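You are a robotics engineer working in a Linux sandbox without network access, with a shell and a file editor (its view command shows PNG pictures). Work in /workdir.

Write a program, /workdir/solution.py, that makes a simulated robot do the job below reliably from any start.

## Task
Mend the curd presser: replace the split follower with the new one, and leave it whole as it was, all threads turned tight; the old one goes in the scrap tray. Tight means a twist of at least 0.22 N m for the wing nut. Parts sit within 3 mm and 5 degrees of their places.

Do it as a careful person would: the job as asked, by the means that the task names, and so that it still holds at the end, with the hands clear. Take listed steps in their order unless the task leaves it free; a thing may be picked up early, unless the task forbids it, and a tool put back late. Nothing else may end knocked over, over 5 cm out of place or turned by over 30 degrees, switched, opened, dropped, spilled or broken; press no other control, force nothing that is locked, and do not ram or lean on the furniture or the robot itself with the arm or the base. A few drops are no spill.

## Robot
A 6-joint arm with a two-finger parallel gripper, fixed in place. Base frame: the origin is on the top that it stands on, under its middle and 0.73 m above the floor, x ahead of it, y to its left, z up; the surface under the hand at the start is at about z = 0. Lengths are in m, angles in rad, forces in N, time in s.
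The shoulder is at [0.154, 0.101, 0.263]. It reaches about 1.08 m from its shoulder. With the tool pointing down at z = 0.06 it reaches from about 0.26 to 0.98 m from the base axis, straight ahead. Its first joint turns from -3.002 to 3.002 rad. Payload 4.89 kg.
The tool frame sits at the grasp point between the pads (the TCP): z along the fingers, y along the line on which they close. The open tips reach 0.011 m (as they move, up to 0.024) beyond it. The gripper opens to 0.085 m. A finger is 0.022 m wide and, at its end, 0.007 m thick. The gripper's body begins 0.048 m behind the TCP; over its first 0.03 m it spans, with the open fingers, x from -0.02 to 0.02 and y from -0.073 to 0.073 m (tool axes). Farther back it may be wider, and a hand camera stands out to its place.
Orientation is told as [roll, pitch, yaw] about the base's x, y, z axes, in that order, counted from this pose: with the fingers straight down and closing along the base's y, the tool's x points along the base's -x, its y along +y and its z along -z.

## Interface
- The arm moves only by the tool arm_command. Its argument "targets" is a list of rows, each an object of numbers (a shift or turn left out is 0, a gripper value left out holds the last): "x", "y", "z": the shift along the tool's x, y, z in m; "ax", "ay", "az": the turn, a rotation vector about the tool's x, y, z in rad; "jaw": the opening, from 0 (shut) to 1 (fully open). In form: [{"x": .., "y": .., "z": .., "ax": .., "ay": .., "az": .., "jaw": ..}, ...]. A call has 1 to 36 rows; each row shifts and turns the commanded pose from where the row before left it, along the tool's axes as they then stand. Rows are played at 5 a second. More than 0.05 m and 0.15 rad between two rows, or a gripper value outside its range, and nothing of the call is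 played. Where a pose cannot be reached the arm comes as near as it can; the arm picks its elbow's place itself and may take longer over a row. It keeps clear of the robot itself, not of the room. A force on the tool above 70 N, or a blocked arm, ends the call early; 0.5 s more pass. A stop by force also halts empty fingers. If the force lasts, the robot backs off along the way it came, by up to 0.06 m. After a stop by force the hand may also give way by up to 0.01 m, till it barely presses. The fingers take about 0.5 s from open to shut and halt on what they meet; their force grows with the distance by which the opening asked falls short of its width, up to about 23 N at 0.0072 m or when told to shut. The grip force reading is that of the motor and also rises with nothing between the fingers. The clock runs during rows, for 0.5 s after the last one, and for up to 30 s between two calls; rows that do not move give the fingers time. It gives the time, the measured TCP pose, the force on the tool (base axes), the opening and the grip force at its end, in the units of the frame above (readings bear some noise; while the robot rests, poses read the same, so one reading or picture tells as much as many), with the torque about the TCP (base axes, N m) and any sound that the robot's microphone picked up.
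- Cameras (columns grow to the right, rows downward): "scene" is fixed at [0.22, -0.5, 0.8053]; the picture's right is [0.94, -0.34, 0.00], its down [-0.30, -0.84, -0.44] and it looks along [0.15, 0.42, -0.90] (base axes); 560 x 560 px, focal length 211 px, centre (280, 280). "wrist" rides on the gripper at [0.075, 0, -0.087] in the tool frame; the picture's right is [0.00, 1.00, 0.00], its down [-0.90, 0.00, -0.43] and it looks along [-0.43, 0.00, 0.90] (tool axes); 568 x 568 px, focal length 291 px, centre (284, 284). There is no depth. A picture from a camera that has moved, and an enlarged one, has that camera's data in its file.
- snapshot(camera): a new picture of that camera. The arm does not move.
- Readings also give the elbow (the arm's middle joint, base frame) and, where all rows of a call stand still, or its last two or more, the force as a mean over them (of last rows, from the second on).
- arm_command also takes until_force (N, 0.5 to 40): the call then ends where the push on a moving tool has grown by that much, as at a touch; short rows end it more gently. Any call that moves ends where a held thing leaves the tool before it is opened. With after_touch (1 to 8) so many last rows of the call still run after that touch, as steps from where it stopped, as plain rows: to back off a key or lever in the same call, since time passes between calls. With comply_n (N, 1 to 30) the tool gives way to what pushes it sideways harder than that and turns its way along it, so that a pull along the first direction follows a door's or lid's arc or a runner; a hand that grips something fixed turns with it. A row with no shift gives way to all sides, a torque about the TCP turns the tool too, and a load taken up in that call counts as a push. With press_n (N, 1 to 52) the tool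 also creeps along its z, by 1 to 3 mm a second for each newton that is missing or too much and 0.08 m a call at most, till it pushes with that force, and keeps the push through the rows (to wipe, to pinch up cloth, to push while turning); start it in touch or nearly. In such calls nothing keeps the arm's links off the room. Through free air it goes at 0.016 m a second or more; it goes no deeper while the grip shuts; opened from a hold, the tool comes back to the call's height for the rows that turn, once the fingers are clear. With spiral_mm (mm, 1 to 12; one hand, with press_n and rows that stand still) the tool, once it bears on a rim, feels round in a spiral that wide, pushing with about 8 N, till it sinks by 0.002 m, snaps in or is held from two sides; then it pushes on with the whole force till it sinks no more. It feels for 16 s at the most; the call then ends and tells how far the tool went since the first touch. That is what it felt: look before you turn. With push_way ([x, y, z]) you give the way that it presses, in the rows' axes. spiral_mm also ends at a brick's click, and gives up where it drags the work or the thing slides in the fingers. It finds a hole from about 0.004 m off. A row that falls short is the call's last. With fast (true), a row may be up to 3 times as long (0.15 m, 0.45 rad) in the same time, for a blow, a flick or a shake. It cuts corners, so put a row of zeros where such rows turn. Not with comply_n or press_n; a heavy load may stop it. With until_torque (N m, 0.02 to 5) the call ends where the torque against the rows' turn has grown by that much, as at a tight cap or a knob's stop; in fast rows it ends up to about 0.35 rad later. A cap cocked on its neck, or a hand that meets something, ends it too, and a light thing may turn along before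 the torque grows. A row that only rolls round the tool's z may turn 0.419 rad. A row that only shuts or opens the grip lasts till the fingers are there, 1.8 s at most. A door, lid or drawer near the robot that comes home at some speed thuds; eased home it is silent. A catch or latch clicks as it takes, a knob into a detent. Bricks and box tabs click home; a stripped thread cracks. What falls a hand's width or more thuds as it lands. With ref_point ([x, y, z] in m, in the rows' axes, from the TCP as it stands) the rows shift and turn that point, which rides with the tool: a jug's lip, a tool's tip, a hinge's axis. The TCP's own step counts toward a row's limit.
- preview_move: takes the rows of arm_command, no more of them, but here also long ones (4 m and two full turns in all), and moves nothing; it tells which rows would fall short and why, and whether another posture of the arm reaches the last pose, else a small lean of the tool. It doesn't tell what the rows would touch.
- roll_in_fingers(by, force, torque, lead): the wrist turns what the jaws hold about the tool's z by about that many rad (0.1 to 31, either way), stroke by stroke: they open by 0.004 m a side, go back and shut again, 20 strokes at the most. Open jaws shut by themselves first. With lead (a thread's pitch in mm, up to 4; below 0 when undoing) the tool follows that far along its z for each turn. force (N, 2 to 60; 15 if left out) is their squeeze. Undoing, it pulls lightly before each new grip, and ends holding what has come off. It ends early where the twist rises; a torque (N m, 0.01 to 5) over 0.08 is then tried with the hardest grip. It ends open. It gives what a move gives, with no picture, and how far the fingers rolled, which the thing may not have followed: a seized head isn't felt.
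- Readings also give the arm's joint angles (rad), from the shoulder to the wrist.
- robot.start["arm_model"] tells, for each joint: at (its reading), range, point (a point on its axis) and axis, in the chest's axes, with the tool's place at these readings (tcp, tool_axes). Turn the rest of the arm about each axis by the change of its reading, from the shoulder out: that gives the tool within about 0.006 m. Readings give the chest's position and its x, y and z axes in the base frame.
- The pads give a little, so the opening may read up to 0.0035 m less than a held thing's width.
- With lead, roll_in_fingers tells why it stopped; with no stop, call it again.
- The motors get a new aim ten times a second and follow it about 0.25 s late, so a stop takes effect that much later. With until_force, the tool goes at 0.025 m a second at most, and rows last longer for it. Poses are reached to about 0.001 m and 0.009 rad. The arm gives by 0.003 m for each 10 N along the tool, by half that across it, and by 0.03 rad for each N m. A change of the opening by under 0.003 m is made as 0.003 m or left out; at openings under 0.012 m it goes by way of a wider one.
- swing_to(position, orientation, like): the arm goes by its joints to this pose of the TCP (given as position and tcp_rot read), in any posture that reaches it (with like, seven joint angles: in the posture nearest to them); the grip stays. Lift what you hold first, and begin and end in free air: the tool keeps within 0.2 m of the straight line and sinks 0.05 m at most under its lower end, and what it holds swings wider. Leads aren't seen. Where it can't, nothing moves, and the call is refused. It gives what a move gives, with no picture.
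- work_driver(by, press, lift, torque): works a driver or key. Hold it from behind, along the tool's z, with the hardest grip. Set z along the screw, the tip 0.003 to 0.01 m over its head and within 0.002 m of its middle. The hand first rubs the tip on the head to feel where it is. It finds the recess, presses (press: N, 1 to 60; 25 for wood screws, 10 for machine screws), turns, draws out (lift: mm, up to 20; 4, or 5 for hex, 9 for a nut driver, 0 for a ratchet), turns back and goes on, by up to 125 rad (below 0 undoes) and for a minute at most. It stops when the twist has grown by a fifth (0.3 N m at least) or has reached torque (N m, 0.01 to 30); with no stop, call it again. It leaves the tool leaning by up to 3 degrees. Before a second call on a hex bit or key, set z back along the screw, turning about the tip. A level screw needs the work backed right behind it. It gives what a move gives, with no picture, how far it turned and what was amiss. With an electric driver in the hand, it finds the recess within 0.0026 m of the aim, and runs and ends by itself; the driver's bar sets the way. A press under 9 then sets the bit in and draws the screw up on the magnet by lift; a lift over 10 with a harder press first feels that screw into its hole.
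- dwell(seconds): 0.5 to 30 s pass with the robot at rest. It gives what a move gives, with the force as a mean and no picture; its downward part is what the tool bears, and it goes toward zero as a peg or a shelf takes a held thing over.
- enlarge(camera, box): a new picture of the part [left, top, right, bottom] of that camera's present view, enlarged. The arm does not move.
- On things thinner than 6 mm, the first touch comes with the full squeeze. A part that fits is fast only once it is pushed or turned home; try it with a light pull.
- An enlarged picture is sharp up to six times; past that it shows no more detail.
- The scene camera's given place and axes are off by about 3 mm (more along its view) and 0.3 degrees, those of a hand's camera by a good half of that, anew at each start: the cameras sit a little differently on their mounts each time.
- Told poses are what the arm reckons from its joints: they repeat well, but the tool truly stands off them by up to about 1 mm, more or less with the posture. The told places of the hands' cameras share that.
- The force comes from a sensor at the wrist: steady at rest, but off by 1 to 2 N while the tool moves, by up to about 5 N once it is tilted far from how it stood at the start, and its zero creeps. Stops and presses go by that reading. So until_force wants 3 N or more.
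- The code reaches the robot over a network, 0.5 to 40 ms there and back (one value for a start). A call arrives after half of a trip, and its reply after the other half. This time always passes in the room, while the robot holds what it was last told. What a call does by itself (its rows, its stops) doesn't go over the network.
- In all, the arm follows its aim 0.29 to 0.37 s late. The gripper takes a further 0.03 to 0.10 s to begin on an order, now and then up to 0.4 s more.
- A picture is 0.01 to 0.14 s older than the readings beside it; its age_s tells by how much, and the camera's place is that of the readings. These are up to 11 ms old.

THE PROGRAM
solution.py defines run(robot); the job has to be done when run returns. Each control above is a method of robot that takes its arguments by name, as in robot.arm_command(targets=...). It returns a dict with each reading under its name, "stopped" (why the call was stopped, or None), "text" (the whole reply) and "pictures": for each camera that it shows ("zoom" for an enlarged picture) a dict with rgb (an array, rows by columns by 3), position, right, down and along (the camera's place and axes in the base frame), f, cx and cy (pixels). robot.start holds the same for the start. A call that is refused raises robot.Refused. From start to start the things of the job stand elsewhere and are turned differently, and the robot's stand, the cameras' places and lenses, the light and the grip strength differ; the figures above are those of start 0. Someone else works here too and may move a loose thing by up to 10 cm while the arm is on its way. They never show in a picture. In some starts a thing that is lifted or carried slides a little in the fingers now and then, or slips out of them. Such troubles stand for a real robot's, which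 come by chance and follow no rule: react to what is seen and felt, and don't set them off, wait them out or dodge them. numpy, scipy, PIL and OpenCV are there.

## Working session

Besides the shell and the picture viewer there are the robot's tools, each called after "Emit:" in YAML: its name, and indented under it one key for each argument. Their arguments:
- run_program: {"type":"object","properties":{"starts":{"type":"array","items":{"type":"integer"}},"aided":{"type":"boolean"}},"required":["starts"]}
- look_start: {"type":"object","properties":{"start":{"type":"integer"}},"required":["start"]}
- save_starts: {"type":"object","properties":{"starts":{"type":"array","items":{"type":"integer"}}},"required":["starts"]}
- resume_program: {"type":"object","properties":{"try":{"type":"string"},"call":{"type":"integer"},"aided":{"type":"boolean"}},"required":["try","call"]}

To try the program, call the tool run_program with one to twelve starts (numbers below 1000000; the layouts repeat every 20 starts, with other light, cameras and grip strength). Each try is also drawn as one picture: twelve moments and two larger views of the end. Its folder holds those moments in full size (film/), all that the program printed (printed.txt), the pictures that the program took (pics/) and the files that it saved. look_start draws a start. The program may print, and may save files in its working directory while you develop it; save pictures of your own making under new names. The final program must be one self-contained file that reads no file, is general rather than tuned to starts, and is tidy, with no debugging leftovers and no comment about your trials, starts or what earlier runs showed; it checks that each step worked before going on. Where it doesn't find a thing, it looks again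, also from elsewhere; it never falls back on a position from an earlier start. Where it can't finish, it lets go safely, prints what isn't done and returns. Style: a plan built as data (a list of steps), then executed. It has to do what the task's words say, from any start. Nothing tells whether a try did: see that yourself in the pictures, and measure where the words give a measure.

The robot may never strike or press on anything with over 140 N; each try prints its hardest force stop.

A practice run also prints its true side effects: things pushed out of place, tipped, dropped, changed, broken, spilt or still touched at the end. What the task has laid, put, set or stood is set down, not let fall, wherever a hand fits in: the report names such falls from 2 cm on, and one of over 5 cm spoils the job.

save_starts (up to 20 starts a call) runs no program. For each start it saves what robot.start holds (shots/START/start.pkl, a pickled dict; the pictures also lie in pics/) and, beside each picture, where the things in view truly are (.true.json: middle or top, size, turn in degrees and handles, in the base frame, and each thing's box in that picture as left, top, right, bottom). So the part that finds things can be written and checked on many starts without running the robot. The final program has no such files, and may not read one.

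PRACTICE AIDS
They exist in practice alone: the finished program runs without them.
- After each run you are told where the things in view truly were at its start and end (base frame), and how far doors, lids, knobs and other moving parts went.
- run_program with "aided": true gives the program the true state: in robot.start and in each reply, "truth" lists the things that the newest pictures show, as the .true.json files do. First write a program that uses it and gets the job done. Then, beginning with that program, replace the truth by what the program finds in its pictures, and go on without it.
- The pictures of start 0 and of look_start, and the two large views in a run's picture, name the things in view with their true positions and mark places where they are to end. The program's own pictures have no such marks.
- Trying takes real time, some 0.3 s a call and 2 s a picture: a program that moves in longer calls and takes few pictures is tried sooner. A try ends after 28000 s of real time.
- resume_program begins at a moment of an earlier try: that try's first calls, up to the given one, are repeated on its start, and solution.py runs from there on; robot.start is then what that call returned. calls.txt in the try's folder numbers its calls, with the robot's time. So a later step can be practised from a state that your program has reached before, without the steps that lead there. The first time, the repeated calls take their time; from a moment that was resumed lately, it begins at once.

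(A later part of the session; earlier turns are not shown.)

View /tmp/m_scene0.png

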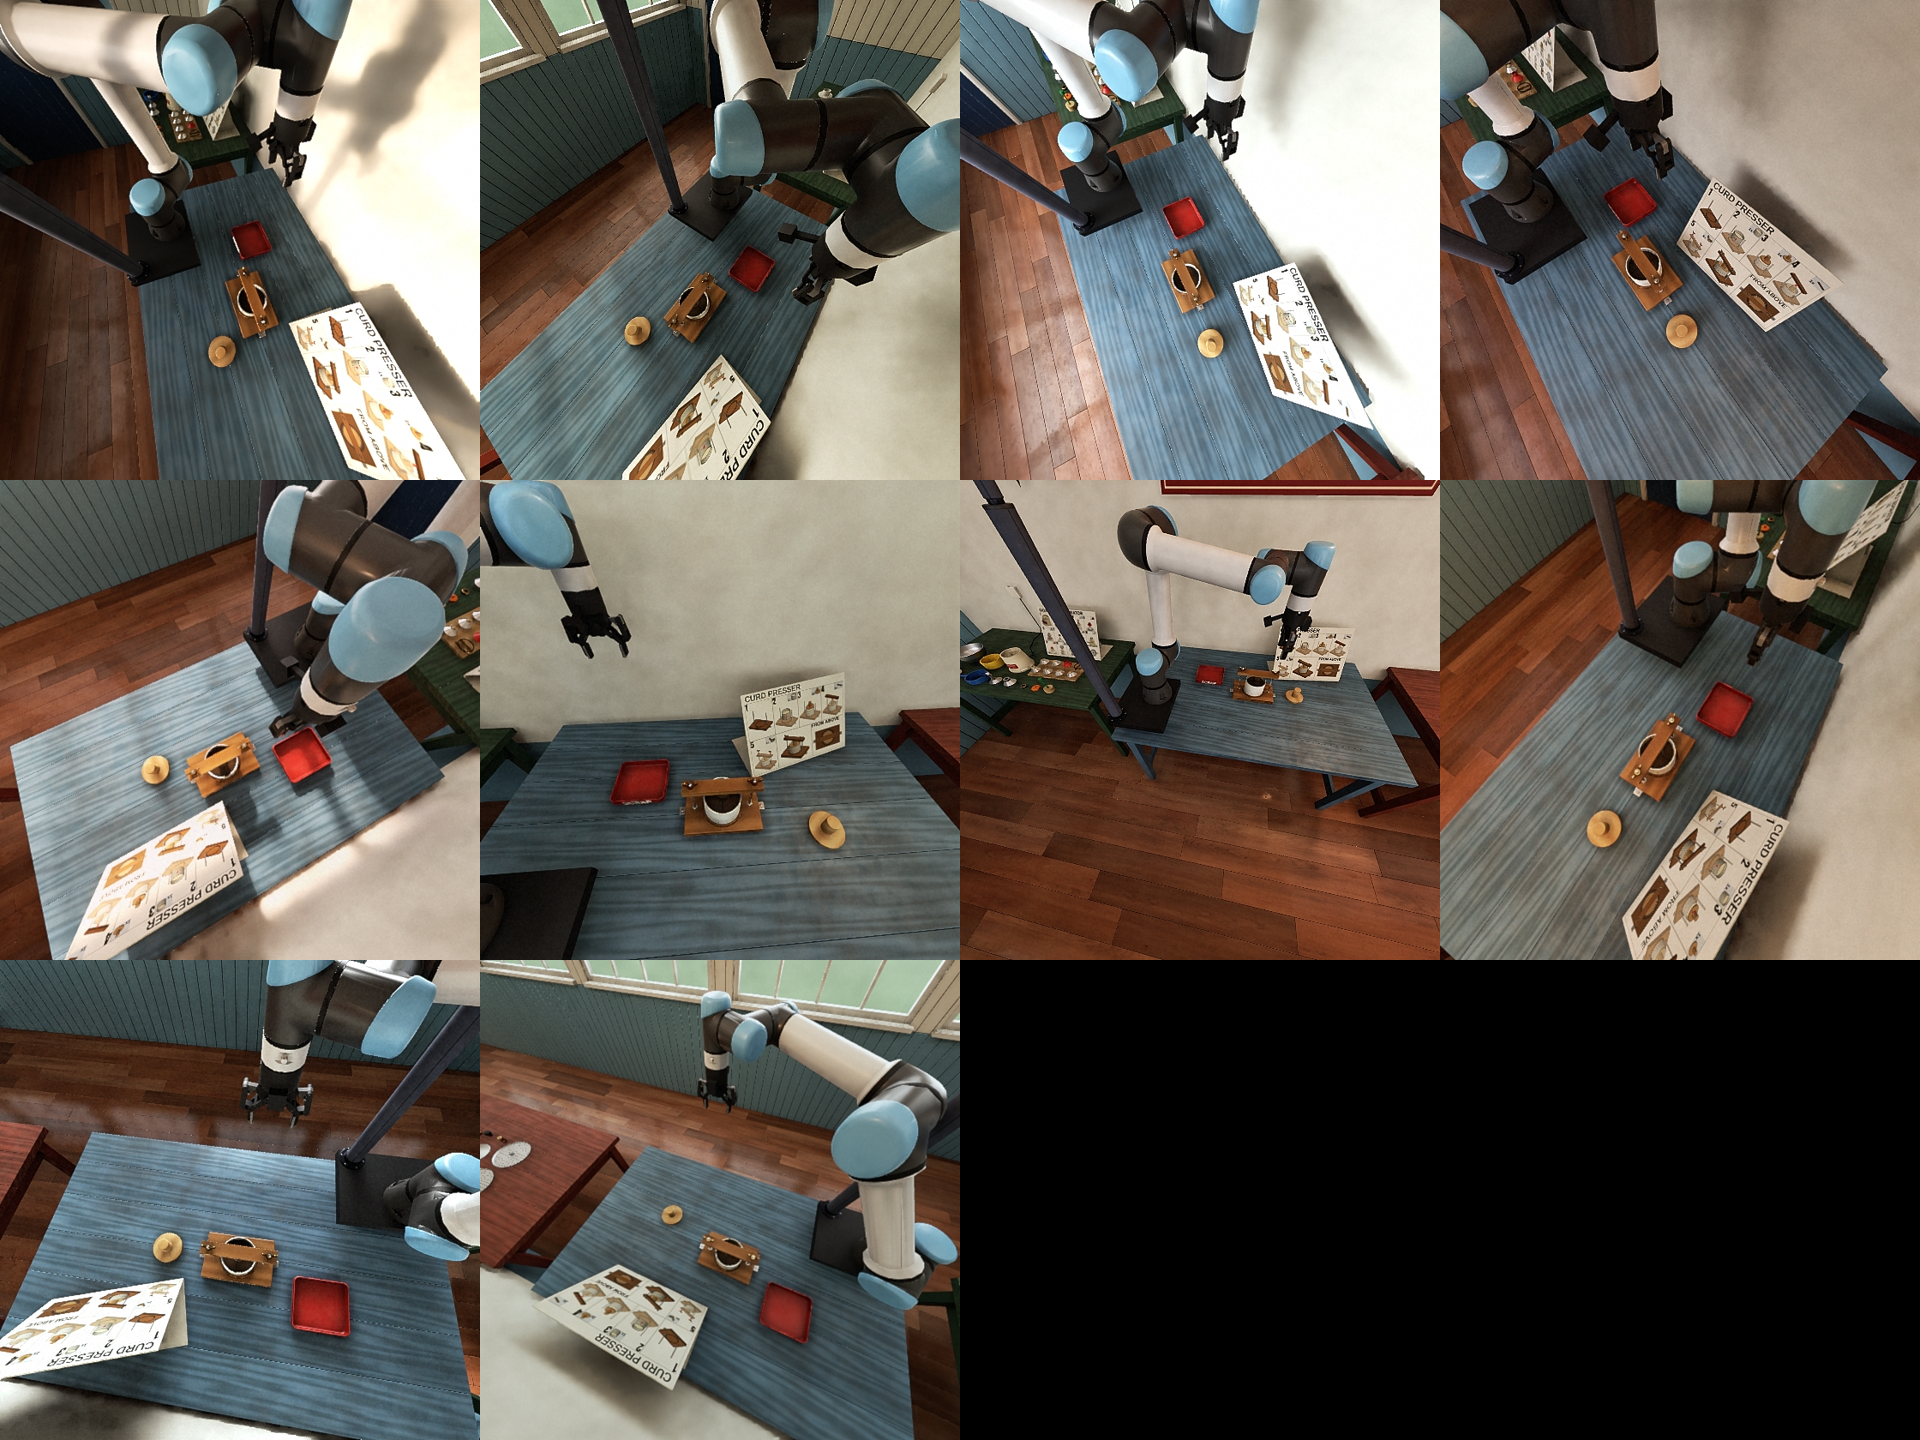

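View /tmp/m_scene1.png

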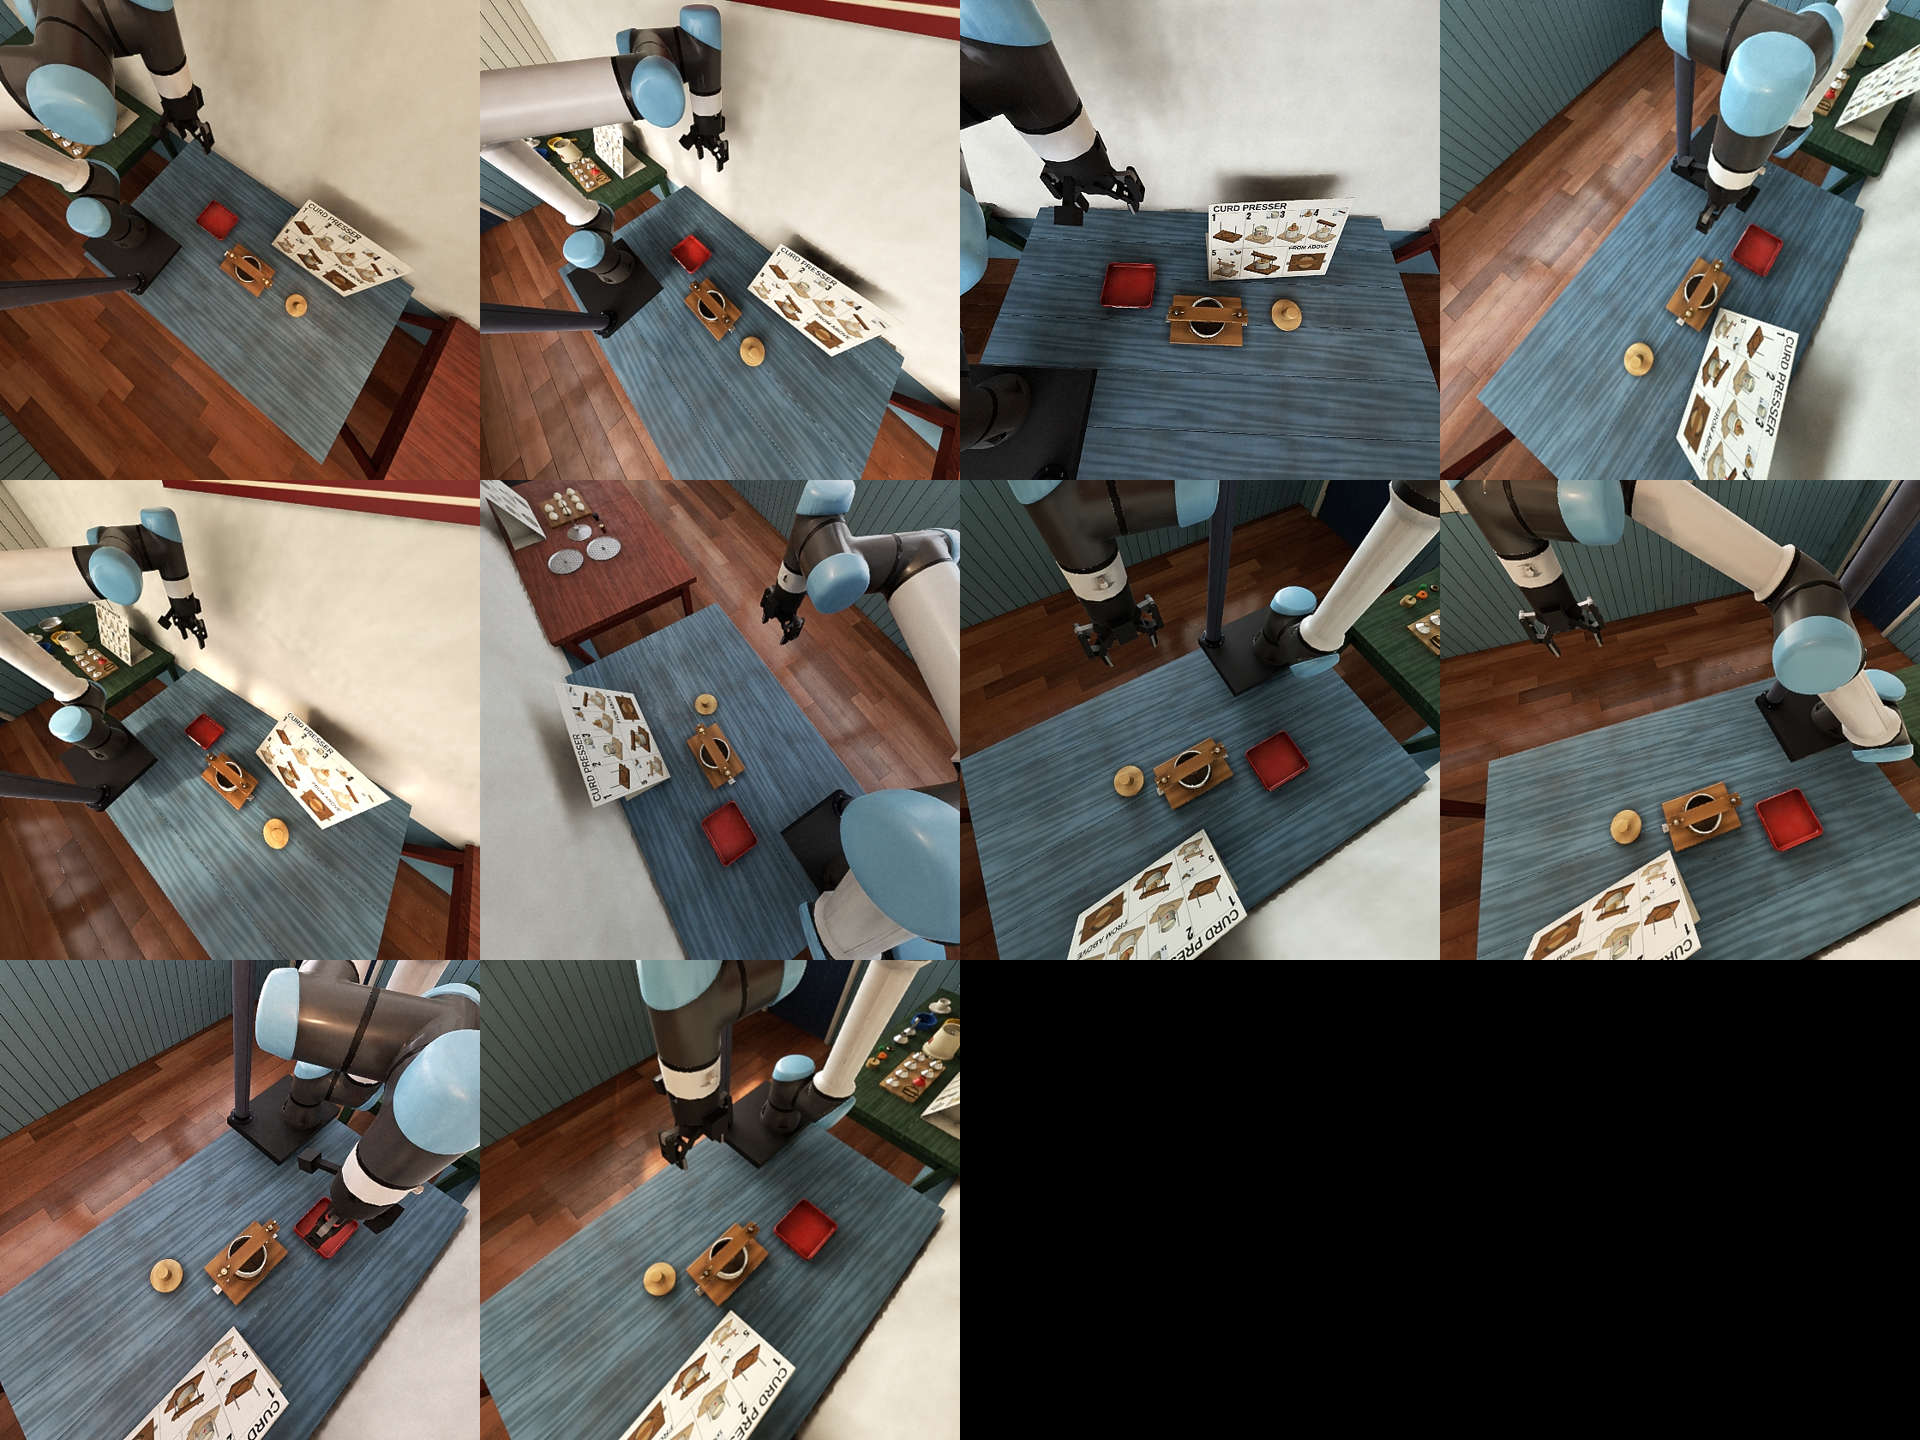

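```bash
mkdir -p /workdir/dev; cd /workdir; cat > dev/base.py <<'EOF'
import math, pickle
import numpy as np
from scipy.spatial.transform import Rotation as Rot
R0 = np.diag([-1.0, 1.0, -1.0])
def rot_of(rpy): return Rot.from_euler('xyz', rpy).as_matrix() @ R0
def down(yaw, lean=0.0): return rot_of([0,0,yaw]) @ Rot.from_rotvec([0,lean,0]).as_matrix()
class Arm:
    def __init__(s, robot):
        s.r = robot; s.take(robot.start); s.p=s.mp.copy(); s.R=s.mR.copy()
    def take(s, rep):
        s.last = rep
        s.mp = np.array(rep['position']); s.mR = rot_of(rep['tcp_rot'])
        return rep
    def rows(s, p, R, step=0.04, turn=0.14, p0=None, Rs=None):
        p0 = s.mp if p0 is None else p0; Rs = s.mR if Rs is None else Rs
        rv = Rot.from_matrix(Rs.T @ R).as_rotvec()
        n = max(1, math.ceil(max(np.linalg.norm(p-p0)/step, np.linalg.norm(rv)/turn)))
        out=[]; Rc=Rs
        for i in range(n):
            d = Rc.T @ ((p-p0)/n); a = rv/n
            out.append(dict(x=d[0],y=d[1],z=d[2],ax=a[0],ay=a[1],az=a[2]))
            Rc = Rc @ Rot.from_rotvec(a).as_matrix()
        return [{k:float(v) for k,v in r.items()} for r in out]
    def go(s, p, R=None, jaw=None, step=0.04, **kw):
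        p=np.array(p,float); R = s.mR if R is None else R
        rows = s.rows(p,R,step)
        if jaw is not None: rows[0]['jaw']=jaw
        for i in range(0,len(rows),36):
            rep = s.take(s.r.arm_command(targets=rows[i:i+36], **kw))
            if rep['stopped']: break
        return rep
    def cmd(s, rows, **kw): return s.take(s.r.arm_command(targets=rows, **kw))
def things(rep):
    t=rep.get('truth')
    return t
EOF
cat dev/base.py > solution.py; cat >> solution.py <<'EOF'
def run(robot):
    a=Arm(robot)
    print(robot.start['truth'])
    r=robot.enlarge(camera='scene', box=[290,200,440,350]); print(r['text'], r.keys())
    r=robot.enlarge(camera='scene', box=[220,320,350,420])
    c=np.array([0.3,-0.52,0])
    rep=a.go(c+[0.0,0,0.36], down(0)); print(rep['text']); print(rep.keys(), rep['pictures'].keys())
    print(rep.get('truth'))
    r=robot.snapshot(camera='wrist')
    rep=a.go(c+[0.0,0.085,0.23], down(0)); print(rep['text'])
    r=robot.snapshot(camera='wrist')
    r=robot.enlarge(camera='wrist', box=[204,140,364,300]); print(r['text'])
    rep=a.go(c+[-0.1,0.0,0.25], down(0)); print(rep['text'])
    rep=a.go(c+[-0.1,0.0,0.12], down(0,-0.6)); print(rep['text'])
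    r=robot.snapshot(camera='wrist')
    r=robot.enlarge(camera='wrist', box=[84,0,484,400]); print(r['text'])
    rep=a.go(c+[-0.1,0.0,0.3], down(0,-0.6)); print(rep['text'])
    rep=a.go(c+[0.05,-0.2,0.3], down(0,-0.6)); print(rep['text'])
    r=robot.snapshot(camera='wrist')
EOF
```

```text
(no output)
```

Emit:
run_program:
  starts: [5]
  aided: true

```text
start 5: the program ran to its end; ended at 11 s after 14 calls; force stops 0; side effects: none; picture: runs/003_start5/film.png
truly, at the start (base frame, m): curd mould middle [0.3, -0.52, 0.062], turned -90.0 degrees; new follower middle [0.217, -0.822, 0.033], turned -50.0 degrees; cross bar middle [0.3, -0.52, 0.147], turned -90.0 degrees; wing nut middle [0.3, -0.435, 0.166], turned -90.0 degrees; wing nut middle [0.3, -0.605, 0.166], turned -90.0 degrees; split follower middle [0.3, -0.52, 0.105], turned -90.0 degrees; scrap top [0.405, -0.25, 0.004], turned -90.0 degrees; scrap tray middle [0.405, -0.25, 0.015], turned -90.0 degrees
truly, at the end (base frame, m): curd mould middle [0.3, -0.52, 0.062], turned -90.0 degrees; cross bar middle [0.3, -0.52, 0.147], turned -90.0 degrees; wing nut middle [0.3, -0.605, 0.166], turned -90.0 degrees; split follower middle [0.3, -0.52, 0.105], turned -90.0 degrees; leaflet middle [0.547, -0.81, 0.133], turned -73.0 degrees
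.0, 'tilt': 0, 'foot_top_z': [0.156, 0.177]}, {'name': 'split follower', 'centre': [0.3, -0.52, 0.105], 'size': [0.1, 0.1, 0.066], 'yaw': -90.0, 'tilt': 0, 'foot_top_z': [0.072, 0.138]}, {'name': 'scrap', 'top': [0.405, -0.25, 0.004], 'size': [0.164, 0.144], 'yaw': -90.0}]
t: 4.3
position: [0.3, -0.4343, 0.2295]
tcp_rot: [-0.007, 0.0, -0.002]
ft_force: [-0.4, -0.3, -0.2]
torque: [0.04, -0.06, 0.02]
finger_gap: 0.0852
grasp_force: 0.1
joint angles: [-1.339, 0.113, 0.0, 2.035, 2.155, 1.573, -1.339]
elbow: [0.078, -0.0449, 0.6849]
joints allow a turn about the tool's z of: [4.363, -1.571]
chest position: [0.0001, 0.0001, 0.2629]
chest axes: [[1.0, 0.0, 0.0], [0.0, 1.0, 0.0], [0.0, 0.0, 1.0]]
3.55 times; it has an f, cx and cy of its own
t: 5.8
position: [0.1992, -0.5212, 0.2494]
tcp_rot: [0.007, 0.002, 0.0]
ft_force: [0.1, 0.5, -0.6]
torque: [-0.06, 0.02, 0.01]
finger_gap: 0.0852
grasp_force: 0.1
joint angles: [-1.56, 0.19, 0.0, 1.88, 2.063, 1.573, -1.56]
elbow: [0.0682, -0.0809, 0.68]
joints allow a turn about the tool's z of: [4.538, -1.396]
chest position: [0.0001, 0.0001, 0.2629]
chest axes: [[1.0, -0.0001, 0.0], [0.0001, 1.0, 0.0], [0.0, 0.0, 1.0]]
t: 7.3
position: [0.2007, -0.5211, 0.1207]
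tcp_rot: [-0.005, -0.599, 0.009]
ft_force: [-0.5, -0.6, -1.4]
torque: [0.01, -0.16, 0.07]
finger_gap: 0.0852
grasp_force: 0.0
joint angles: [-1.822, 0.414, 0.0, 2.087, 2.334, 0.995, -1.88]
elbow: [0.0241, -0.1682, 0.652]
joints allow a turn about the tool's z of: [4.887, -1.047]
chest position: [0.0001, 0.0001, 0.2629]
chest axes: [[1.0, -0.0001, 0.0], [0.0001, 1.0, 0.0], [0.0, 0.0, 1.0]]
1.42 times; it has an f, cx and cy of its own
t: 9.0
position: [0.2, -0.5191, 0.2999]
tcp_rot: [0.004, -0.6, -0.003]
ft_force: [-0.8, -0.7, -1.1]
torque: [0.02, -0.18, 0.07]
finger_gap: 0.0852
grasp_force: 0.1
joint angles: [-1.826, 0.117, 0.0, 1.897, 1.841, 0.991, -1.874]
elbow: [0.0541, -0.0499, 0.685]
joints allow a turn about the tool's z of: [4.887, -1.047]
chest position: [0.0001, 0.0001, 0.2629]
chest axes: [[1.0, 0.0, 0.0], [0.0, 1.0, 0.0], [0.0, 0.0, 1.0]]
t: 11.2
position: [0.3499, -0.7211, 0.3005]
tcp_rot: [0.005, -0.6, -0.003]
ft_force: [-1.4, 0.0, -0.6]
torque: [-0.05, -0.19, 0.02]
finger_gap: 0.0852
grasp_force: 0.0
joint angles: [-1.545, 0.627, 0.0, 1.225, 1.864, 0.97, -1.539]
elbow: [0.074, -0.249, 0.6071]
joints allow a turn about the tool's z of: [4.538, -1.396]
chest position: [0.0001, 0.0001, 0.2629]
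chest axes: [[1.0, 0.0, 0.0], [0.0, 1.0, 0.0], [0.0, 0.0, 1.0]]
```

```bash
cd /workdir/runs/003_start5; ls -R .; cat calls.txt; head -c 3500 printed.txt
```

```text
.:
calls.txt
film
film.png
pics
printed.txt
solution.py

./film:
00_0s.png
01_0s.png
02_6s.png
03_6s.png
04_6s.png
05_6s.png
06_11s.png
07_11s.png
08_11s.png
09_11s.png
10_11s.png
11_11s.png

./pics:
000_scene.json
000_scene.png
000_wrist.json
000_wrist.png
001_zoom.json
001_zoom.png
002_zoom.json
002_zoom.png
004_wrist.json
004_wrist.png
006_wrist.json
006_wrist.png
007_zoom.json
007_zoom.png
011_wrist.json
011_wrist.png
012_zoom.json
012_zoom.png
016_wrist.json
016_wrist.png
1 0.0 s enlarge
2 0.1 s enlarge
3 2.9 s arm_command
4 2.9 s snapshot
5 4.3 s arm_command
6 4.3 s snapshot
7 4.3 s enlarge
8 5.8 s arm_command
9 7.3 s arm_command
10 7.4 s snapshot
11 7.4 s enlarge
12 9.0 s arm_command
13 11.2 s arm_command
14 11.2 s snapshot
[{'name': 'curd mould', 'centre': [0.3, -0.52, 0.062], 'size': [0.11, 0.11, 0.075], 'yaw': -90.0, 'tilt': 0, 'foot_top_z': [0.024, 0.099]}, {'name': 'new follower', 'centre': [0.217, -0.822, 0.033], 'size': [0.1, 0.1, 0.066], 'yaw': -50.0, 'tilt': 0, 'foot_top_z': [0.0, 0.066]}, {'name': 'cross bar', 'centre': [0.3, -0.52, 0.147], 'size': [0.216, 0.036, 0.018], 'yaw': -90.0, 'tilt': 0, 'foot_top_z': [0.138, 0.156]}, {'name': 'wing nut', 'centre': [0.3, -0.435, 0.166], 'size': [0.042, 0.018, 0.021], 'yaw': -90.0, 'tilt': 0, 'foot_top_z': [0.156, 0.177]}, {'name': 'wing nut', 'centre': [0.3, -0.605, 0.166], 'size': [0.042, 0.018, 0.021], 'yaw': -90.0, 'tilt': 0, 'foot_top_z': [0.156, 0.177]}, {'name': 'split follower', 'centre': [0.3, -0.52, 0.105], 'size': [0.1, 0.1, 0.066], 'yaw': -90.0, 'tilt': 0, 'foot_top_z': [0.072, 0.138]}, {'name': 'scrap', 'top': [0.405, -0.25, 0.004], 'size':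 [0.164, 0.144], 'yaw': -90.0}, {'name': 'scrap tray', 'centre': [0.405, -0.25, 0.015], 'size': [0.17, 0.15, 0.03], 'yaw': -90.0, 'tilt': 0, 'foot_top_z': [0.0, 0.03]}]
3.73 times; it has an f, cx and cy of its own dict_keys(['stopped', 'text', '3.73 times; it has an f, cx and cy of its own', 'truth', 'pictures'])
t: 2.9
position: [0.3003, -0.5202, 0.3596]
tcp_rot: [0.004, -0.002, 0.0]
ft_force: [0.1, 0.7, -0.3]
torque: [-0.11, 0.02, 0.01]
finger_gap: 0.0852
grasp_force: 0.0
joint angles: [-1.375, 0.175, 0.0, 1.6, 1.773, 1.567, -1.375]
elbow: [0.0811, -0.071, 0.6821]
joints allow a turn about the tool's z of: [4.363, -1.571]
chest position: [0.0001, 0.0001, 0.2629]
chest axes: [[1.0, -0.0001, 0.0], [0.0001, 1.0, 0.0], [0.0, 0.0, 1.0]]
dict_keys(['stopped', 'text', 't', 'position', 'tcp_rot', 'ft_force', 'torque', 'finger_gap', 'grasp_force', 'joint angles', 'elbow', "joints allow a turn about the tool's z of", 'chest position', 'chest axes', 'truth', 'pictures']) dict_keys([])
[{'name': 'curd mould', 'centre': [0.3, -0.52, 0.062], 'size': [0.11, 0.11, 0.075], 'yaw': -90.0, 'tilt': 0, 'foot_top_z': [0.024, 0.099]}, {'name': 'new follower', 'centre': [0.217, -0.822, 0.033], 'size': [0.1, 0.1, 0.066], 'yaw': -50.0, 'tilt': 0, 'foot_top_z': [0.0, 0.066]}, {'name': 'cross bar', 'centre': [0.3, -0.52, 0.147], 'size': [0.216, 0.036, 0.018], 'yaw': -90.0, 'tilt': 0, 'foot_top_z': [0.138, 0.156]}, {'name': 'wing nut', 'centre': [0.3, -0.435, 0.166], 'size': [0.042, 0.018, 0.021], 'yaw': -90.0, 'tilt': 0, 'foot_top_z': [0.156, 0.177]}, {'name': 'wing nut', 'centre': [0.3, -0.605, 0.166], 'size': [0.042, 0.018, 0.021], 'yaw': -90.0, 'tilt': 0, 'foot_top_z': [0.156, 0.177]}, {'name': 'split follower', 'centre': [0.3, -0.52, 0.105], 'size': [0.1, 0.1, 0.066], 'yaw': -90.0, 'tilt': 0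, 'foot_top_z': [0.072, 0.138]}, {'name': 'scrap', 'top': [0.405, -0.25, 0.004], 'size': [0.164, 0.144], 'yaw': -90.0}]
t: 4.3
position: [0.3, -0.4343, 0.2295]
tcp_rot: [-0.007, 0.0, -0.002]
ft_force: [-0.4, -0.3, -0.2]
torque: [0.04, -0.06, 0.02]
finger_gap: 0.0852
grasp_force: 0.1
joint angles: [-1.339, 0.113, 0.0, 2.035, 2.155, 1.573, -1.339]
elbow: [0.078, -0.0449, 0.6849]
joints allow a turn about the tool's z of: [4.363, -1.571]
chest position: [0.0001, 0.0001, 0.2629]
chest axes: [[1.0, 0.0, 0.0], [0.0, 1.0, 0.0], [0.0, 0.0, 1.0]]
3.55 times; it has an f, cx and cy of its own
t: 5.8
position: [0.1992, -0.5212, 0.2494]
tcp_rot: [0.007, 0.002, 0.0]
ft_force: [0.1, 0.5, -0.6]
torque: [-0.06, 0.02, 0.01]
finger_gap: 0.0852
grasp_force: 0.1
joint angles: [-1.56, 0.19, 0.0, 1.88, 2.063, 1.573
```

View /workdir/runs/003_start5/film.png

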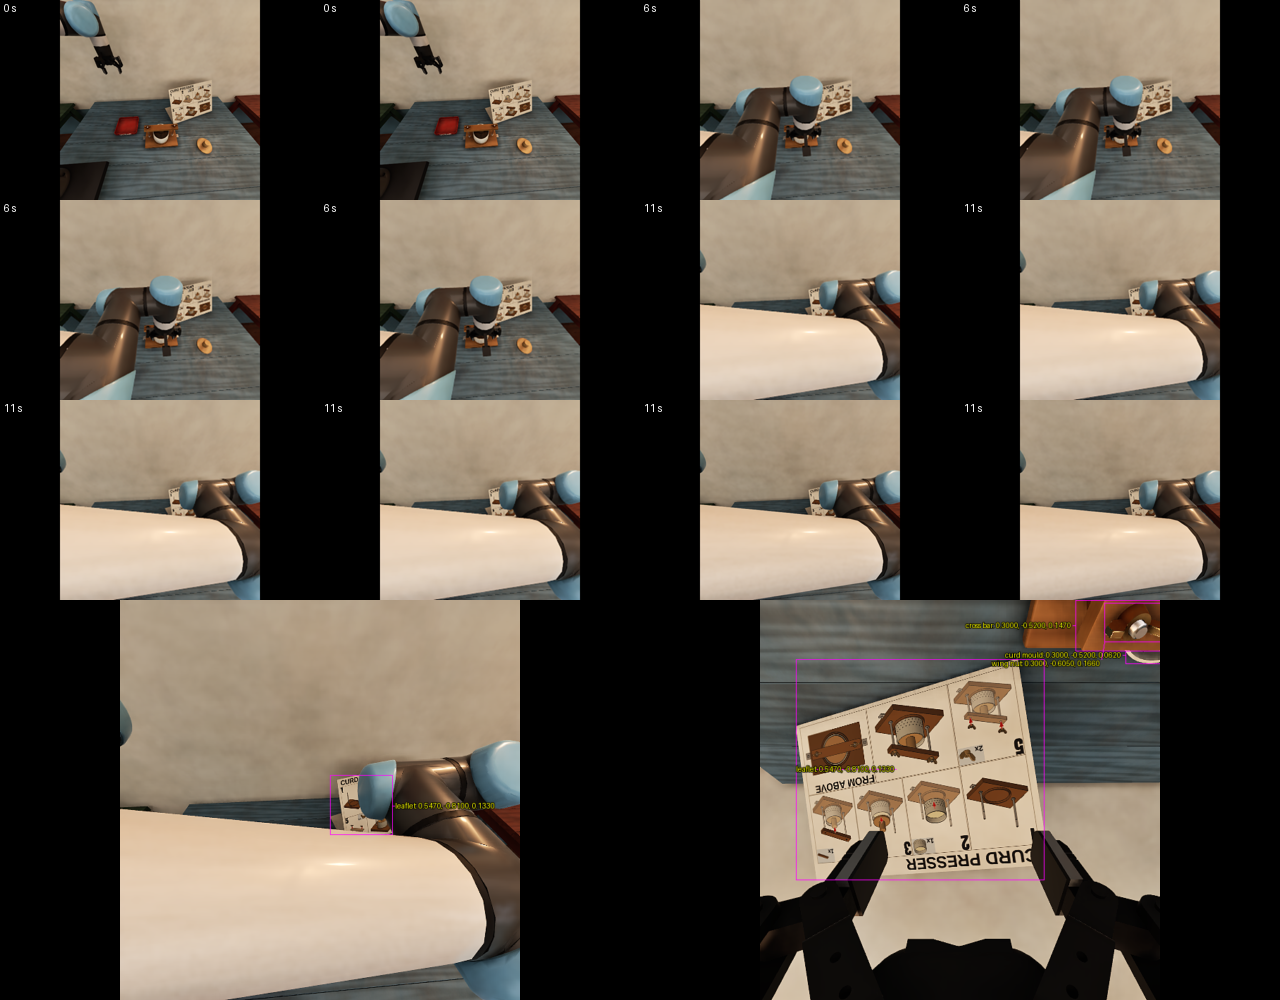

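View /workdir/runs/003_start5/pics/001_zoom.png

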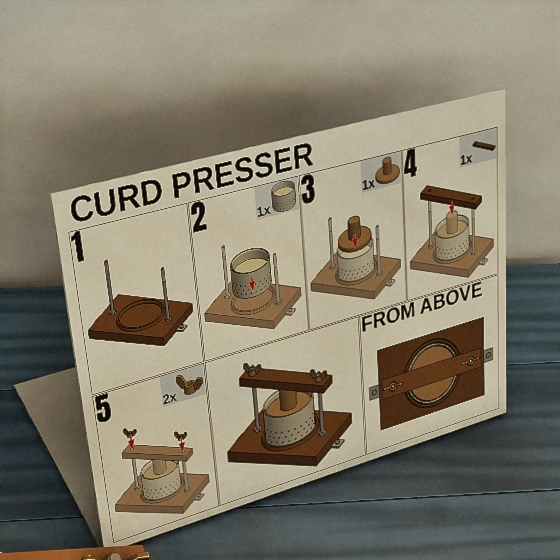

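```bash
cd /workdir; cat > dev/mont.py <<'EOF'
import sys
from PIL import Image, ImageDraw
def mont(files,out,cols=3,size=None):
    ims=[Image.open(f).convert('RGB') for f in files]
    size=size or max(max(i.size) for i in ims)
    rows=(len(ims)+cols-1)//cols
    W=Image.new('RGB',(cols*size,rows*size))
    for k,im in enumerate(ims):
        s=size/max(im.size)
        im=im.resize((int(im.width*s),int(im.height*s)),Image.LANCZOS)
        ImageDraw.Draw(im).text((3,3),'/'.join(files[k].split('/')[-3:]),fill=(0,255,0))
        W.paste(im,((k%cols)*size,(k//cols)*size))
    W.save(out)
if __name__=='__main__':
    mont(sys.argv[4:],sys.argv[1],int(sys.argv[2]),int(sys.argv[3]))
EOF
P=runs/003_start5/pics; python3 dev/mont.py /tmp/m.png 3 600 $P/002_zoom.png $P/004_wrist.png $P/006_wrist.png $P/007_zoom.png $P/011_wrist.png $P/012_zoom.png; cat $P/007_zoom.json; python3 -c "
from PIL import Image
import glob
for f in sorted(glob.glob('$P/*.png')): print(f,Image.open(f).size)"
```

```text
{"position": [0.2244, -0.4332, 0.3168], "right": [0.0014, 1.0, -0.0042], "down": [0.9024, 0.0005, 0.4308], "along": [0.4308, -0.0044, -0.9024], "f": 1033.1, "cx": 284.0, "cy": 511.2, "age_s": 0.035}runs/003_start5/pics/000_scene.png (560, 560)
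runs/003_start5/pics/000_wrist.png (568, 568)
runs/003_start5/pics/001_zoom.png (560, 560)
runs/003_start5/pics/002_zoom.png (560, 560)
runs/003_start5/pics/004_wrist.png (568, 568)
runs/003_start5/pics/006_wrist.png (568, 568)
runs/003_start5/pics/007_zoom.png (568, 568)
runs/003_start5/pics/011_wrist.png (568, 568)
runs/003_start5/pics/012_zoom.png (568, 568)
runs/003_start5/pics/016_wrist.png (568, 568)
```

View /tmp/m.png

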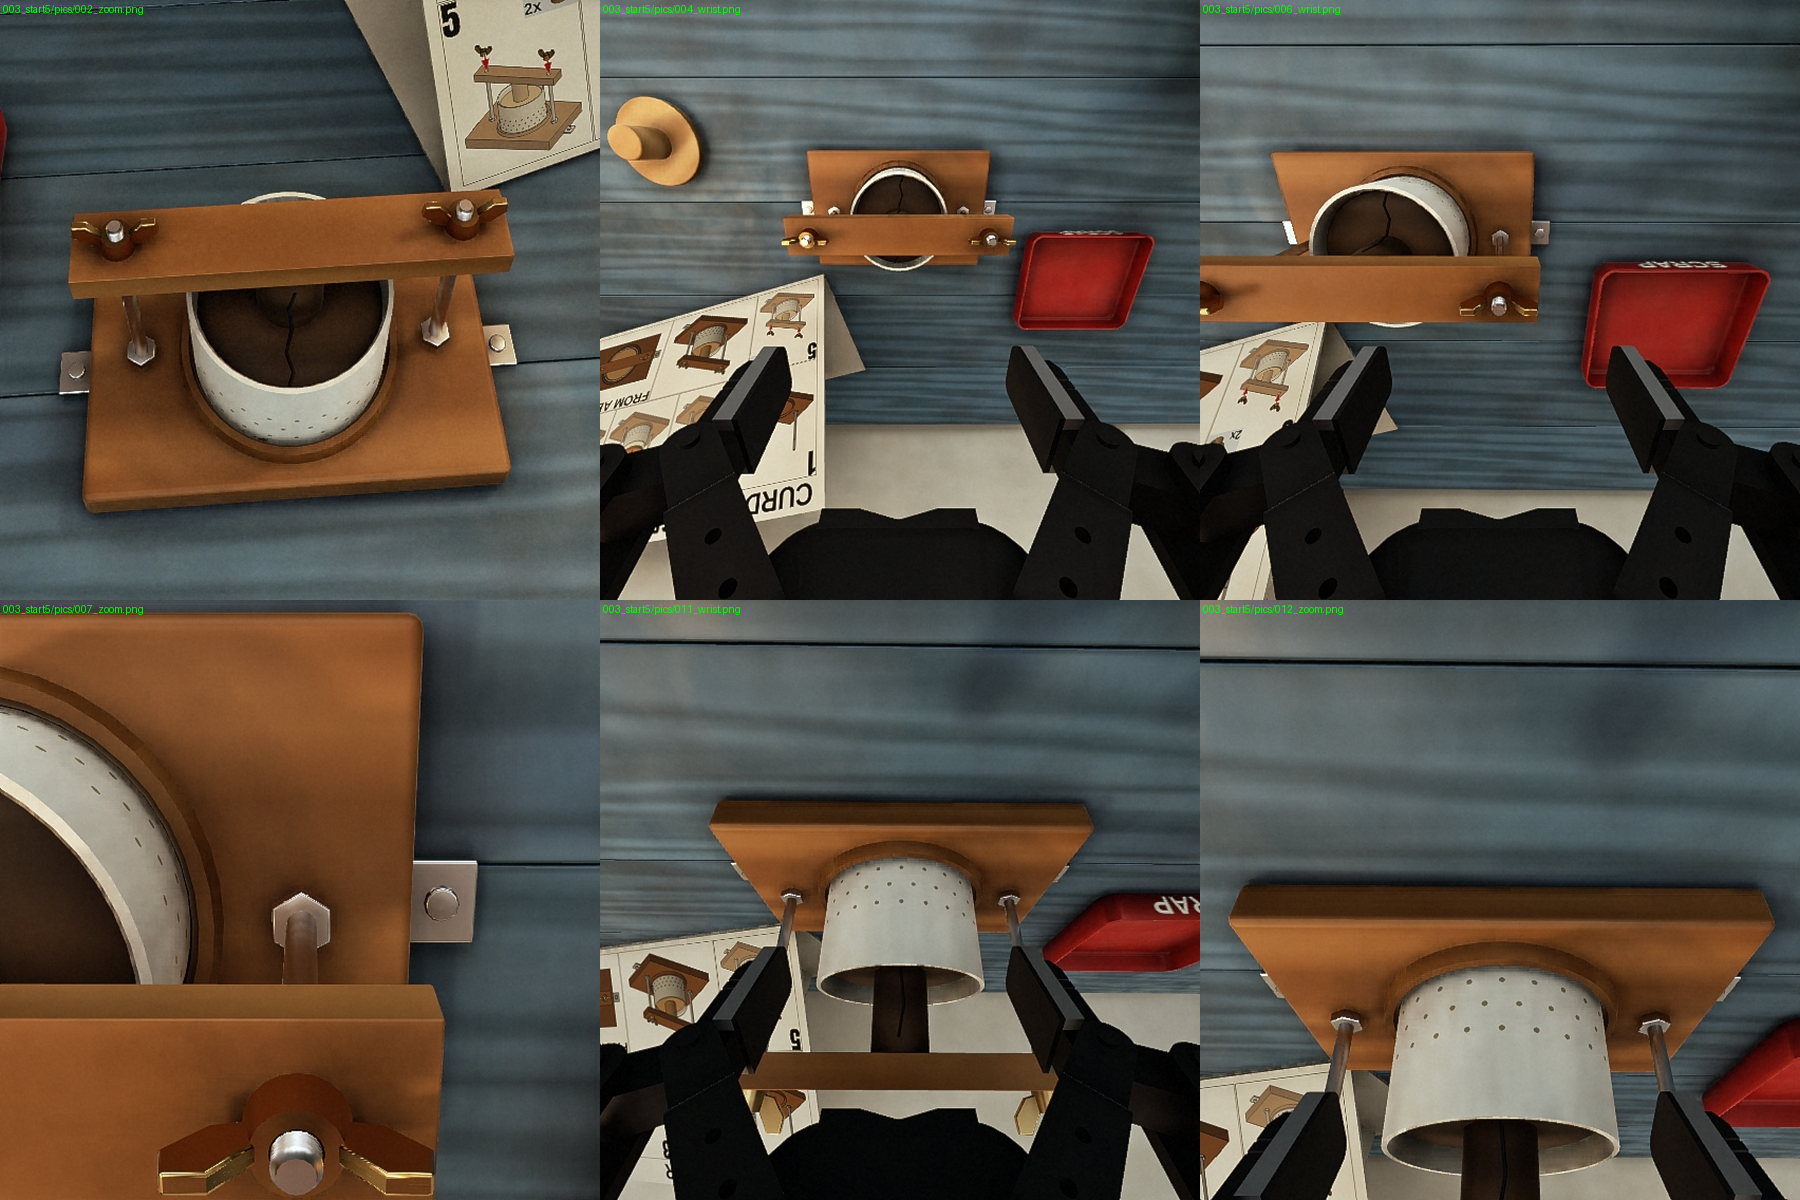

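```bash
cd /workdir; cat >> dev/base.py <<'EOF'
def tr(rep,name):
    return [(t['centre'],t['yaw'],t['tilt']) for t in rep.get('truth',[]) if t['name']==name]
def brief(rep):
    return ' '.join(f"{k}={rep.get(k)}" for k in ['t','position','tcp_rot','ft_force','torque','finger_gap','grasp_force','stopped'])
def extra(rep):
    known=('t:','position','tcp_rot','ft_force','torque:','finger_gap','grasp_force','joint angles','elbow','joints allow','chest')
    return ' | '.join(l for l in rep['text'].split('\n') if not l.startswith(known))
def show(tag,rep): print(tag,brief(rep),'||',extra(rep))
EOF
cat dev/base.py > solution.py; cat >> solution.py <<'EOF'
def run(robot):
    a=Arm(robot)
    n=np.array([0.3,-0.435,0])
    Y=-math.pi/2-0.3
    a.go(n+[0,0,0.30], down(-math.pi/2))
    show('above',a.go(n+[0,0,0.22], down(-math.pi/2),jaw=0.45))
    show('above',a.go(n+[0,0,0.22], down(-math.pi/2)))
    robot.enlarge(camera='wrist', box=[204,220,364,380])
    show('down',a.go(n+[0,0,0.182], down(-math.pi/2),step=0.01))
    show('down',a.go(n+[0,0,0.182], down(-math.pi/2),step=0.01))
    robot.enlarge(camera='wrist', box=[204,260,364,420])
    show('shut',a.cmd([{'jaw':0}]))
    r=robot.enlarge(camera='wrist', box=[204,260,364,420]); print(tr(r,'wing nut'))
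    for k in range(6):
        show('turn',a.cmd([{'az':-0.13}]*4))
    r=robot.enlarge(camera='wrist', box=[204,260,364,420]); print(tr(r,'wing nut'))
    r=robot.roll_in_fingers(by=-6.28,force=30,lead=-1.25); show('roll',r)
    r=robot.enlarge(camera='wrist', box=[204,260,364,420]); print(tr(r,'wing nut'))
    r=robot.roll_in_fingers(by=-12.56,force=30,lead=-1.25); show('roll',r)
    r=robot.enlarge(camera='wrist', box=[204,260,364,420]); print(tr(r,'wing nut'))
EOF
```

```text
(no output)
```

Emit:
run_program:
  starts: [5]
  aided: true

```text
start 5: the program ran to its end; ended at 147 s after 20 calls; force stops 0; side effects: none; picture: runs/004_start5/film.png
truly, at the start (base frame, m): curd mould middle [0.3, -0.52, 0.062], turned -90.0 degrees; new follower middle [0.217, -0.822, 0.033], turned -50.0 degrees; cross bar middle [0.3, -0.52, 0.147], turned -90.0 degrees; wing nut middle [0.3, -0.435, 0.166], turned -90.0 degrees; wing nut middle [0.3, -0.605, 0.166], turned -90.0 degrees; split follower middle [0.3, -0.52, 0.105], turned -90.0 degrees; scrap top [0.405, -0.25, 0.004], turned -90.0 degrees; scrap tray middle [0.405, -0.25, 0.015], turned -90.0 degrees
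truly, at the end (base frame, m): curd mould middle [0.3, -0.52, 0.062], turned -90.0 degrees; new follower middle [0.217, -0.822, 0.033], turned -50.0 degrees; cross bar middle [0.299, -0.519, 0.147], turned -90.0 degrees; wing nut middle [0.3, -0.435, 0.167], turned 73.0 degrees; wing nut middle [0.3, -0.605, 0.166], turned -85.0 degrees; split follower middle [0.3, -0.52, 0.105], turned -89.0 degrees; scrap top [0.405, -0.25, 0.004], turned -90.0 degrees; scrap tray middle [0.405, -0.25, 0.015], turned -90.0 degrees
, 0.01, 0.02] finger_gap=0.038 grasp_force=0.0 stopped=None || 
down t=6.8 position=[0.2995, -0.4348, 0.1815] tcp_rot=[0.002, -0.003, -1.573] ft_force=[0.4, 0.2, 0.2] torque=[-0.05, 0.06, 0.02] finger_gap=0.038 grasp_force=0.1 stopped=None || 
down t=7.6 position=[0.3008, -0.4349, 0.1828] tcp_rot=[0.004, 0.005, -1.573] ft_force=[0.4, -0.1, -0.4] torque=[0.0, 0.07, 0.01] finger_gap=0.038 grasp_force=0.0 stopped=None || 
shut t=8.7 position=[0.2994, -0.4349, 0.1828] tcp_rot=[-0.002, 0.005, -1.574] ft_force=[-4.0, 0.1, 0.4] torque=[-0.02, 0.07, 0.0] finger_gap=0.018 grasp_force=39.7 stopped=None || mean force: [-2.87, 0.11, 0.13]
[([0.3, -0.435, 0.166], -90.0, 0), ([0.3, -0.605, 0.166], -90.0, 0)]
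turn t=10.1 position=[0.2996, -0.4353, 0.1827] tcp_rot=[0.0, 0.007, -1.059] ft_force=[-2.3, -0.7, 0.2] torque=[0.15, 0.05, -0.31] finger_gap=0.0168 grasp_force=39.3 stopped=None || 
turn t=11.5 position=[0.2998, -0.4352, 0.1828] tcp_rot=[0.004, 0.005, -0.529] ft_force=[-2.9, 0.2, 0.4] torque=[0.04, 0.12, -0.03] finger_gap=0.0168 grasp_force=39.9 stopped=None || 
turn t=12.9 position=[0.2999, -0.435, 0.1829] tcp_rot=[0.005, 0.003, -0.007] ft_force=[-3.7, 0.6, 0.3] torque=[0.0, 0.0, -0.03] finger_gap=0.0168 grasp_force=40.0 stopped=None || 
turn t=14.3 position=[0.2998, -0.4348, 0.183] tcp_rot=[0.007, 0.0, 0.508] ft_force=[-3.5, 0.7, 1.2] torque=[0.0, 0.02, -0.02] finger_gap=0.0168 grasp_force=39.8 stopped=None || 
turn t=15.7 position=[0.2997, -0.4347, 0.1831] tcp_rot=[0.009, -0.007, 1.028] ft_force=[-3.7, 4.1, 3.2] torque=[0.02, -0.01, -0.03] finger_gap=0.0168 grasp_force=39.6 stopped=None || 
turn t=17.2 position=[0.2994, -0.4345, 0.1832] tcp_rot=[0.002, -0.005, 1.55] ft_force=[-3.2, 3.9, 3.9] torque=[0.15, 0.23, -0.02] finger_gap=0.0168 grasp_force=39.9 stopped=None || 
[([0.3, -0.435, 0.167], 65.0, 0), ([0.3, -0.605, 0.166], -90.0, 0)]
roll t=76.6 position=[0.2992, -0.4349, 0.1844] tcp_rot=[0.003, 0.009, -1.621] ft_force=[0.7, -0.5, -0.2] torque=[0.06, 0.1, 0.0] finger_gap=0.0256 grasp_force=0.2 stopped=None || mean force: [0.64, -0.6, -0.08] | fingers rolled: -6.266 | strokes: 6
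[([0.3, -0.435, 0.166], -69.0, 0), ([0.3, -0.605, 0.166], -90.0, 0)]
roll t=146.9 position=[0.2994, -0.4355, 0.1866] tcp_rot=[0.005, 0.007, -1.466] ft_force=[0.2, -0.1, -0.7] torque=[0.03, 0.05, 0.02] finger_gap=0.0456 grasp_force=0.1 stopped=None || mean force: [0.15, -0.17, -0.67] | fingers rolled: -9.582 | strokes: 8
[([0.3, -0.435, 0.167], 73.0, 0), ([0.3, -0.605, 0.166], -85.0, 0)]
```

```bash
cd /workdir; P=runs/004_start5/pics; python3 dev/mont.py /tmp/m.png 3 568 $P/*zoom.png
```

```text
(no output)
```

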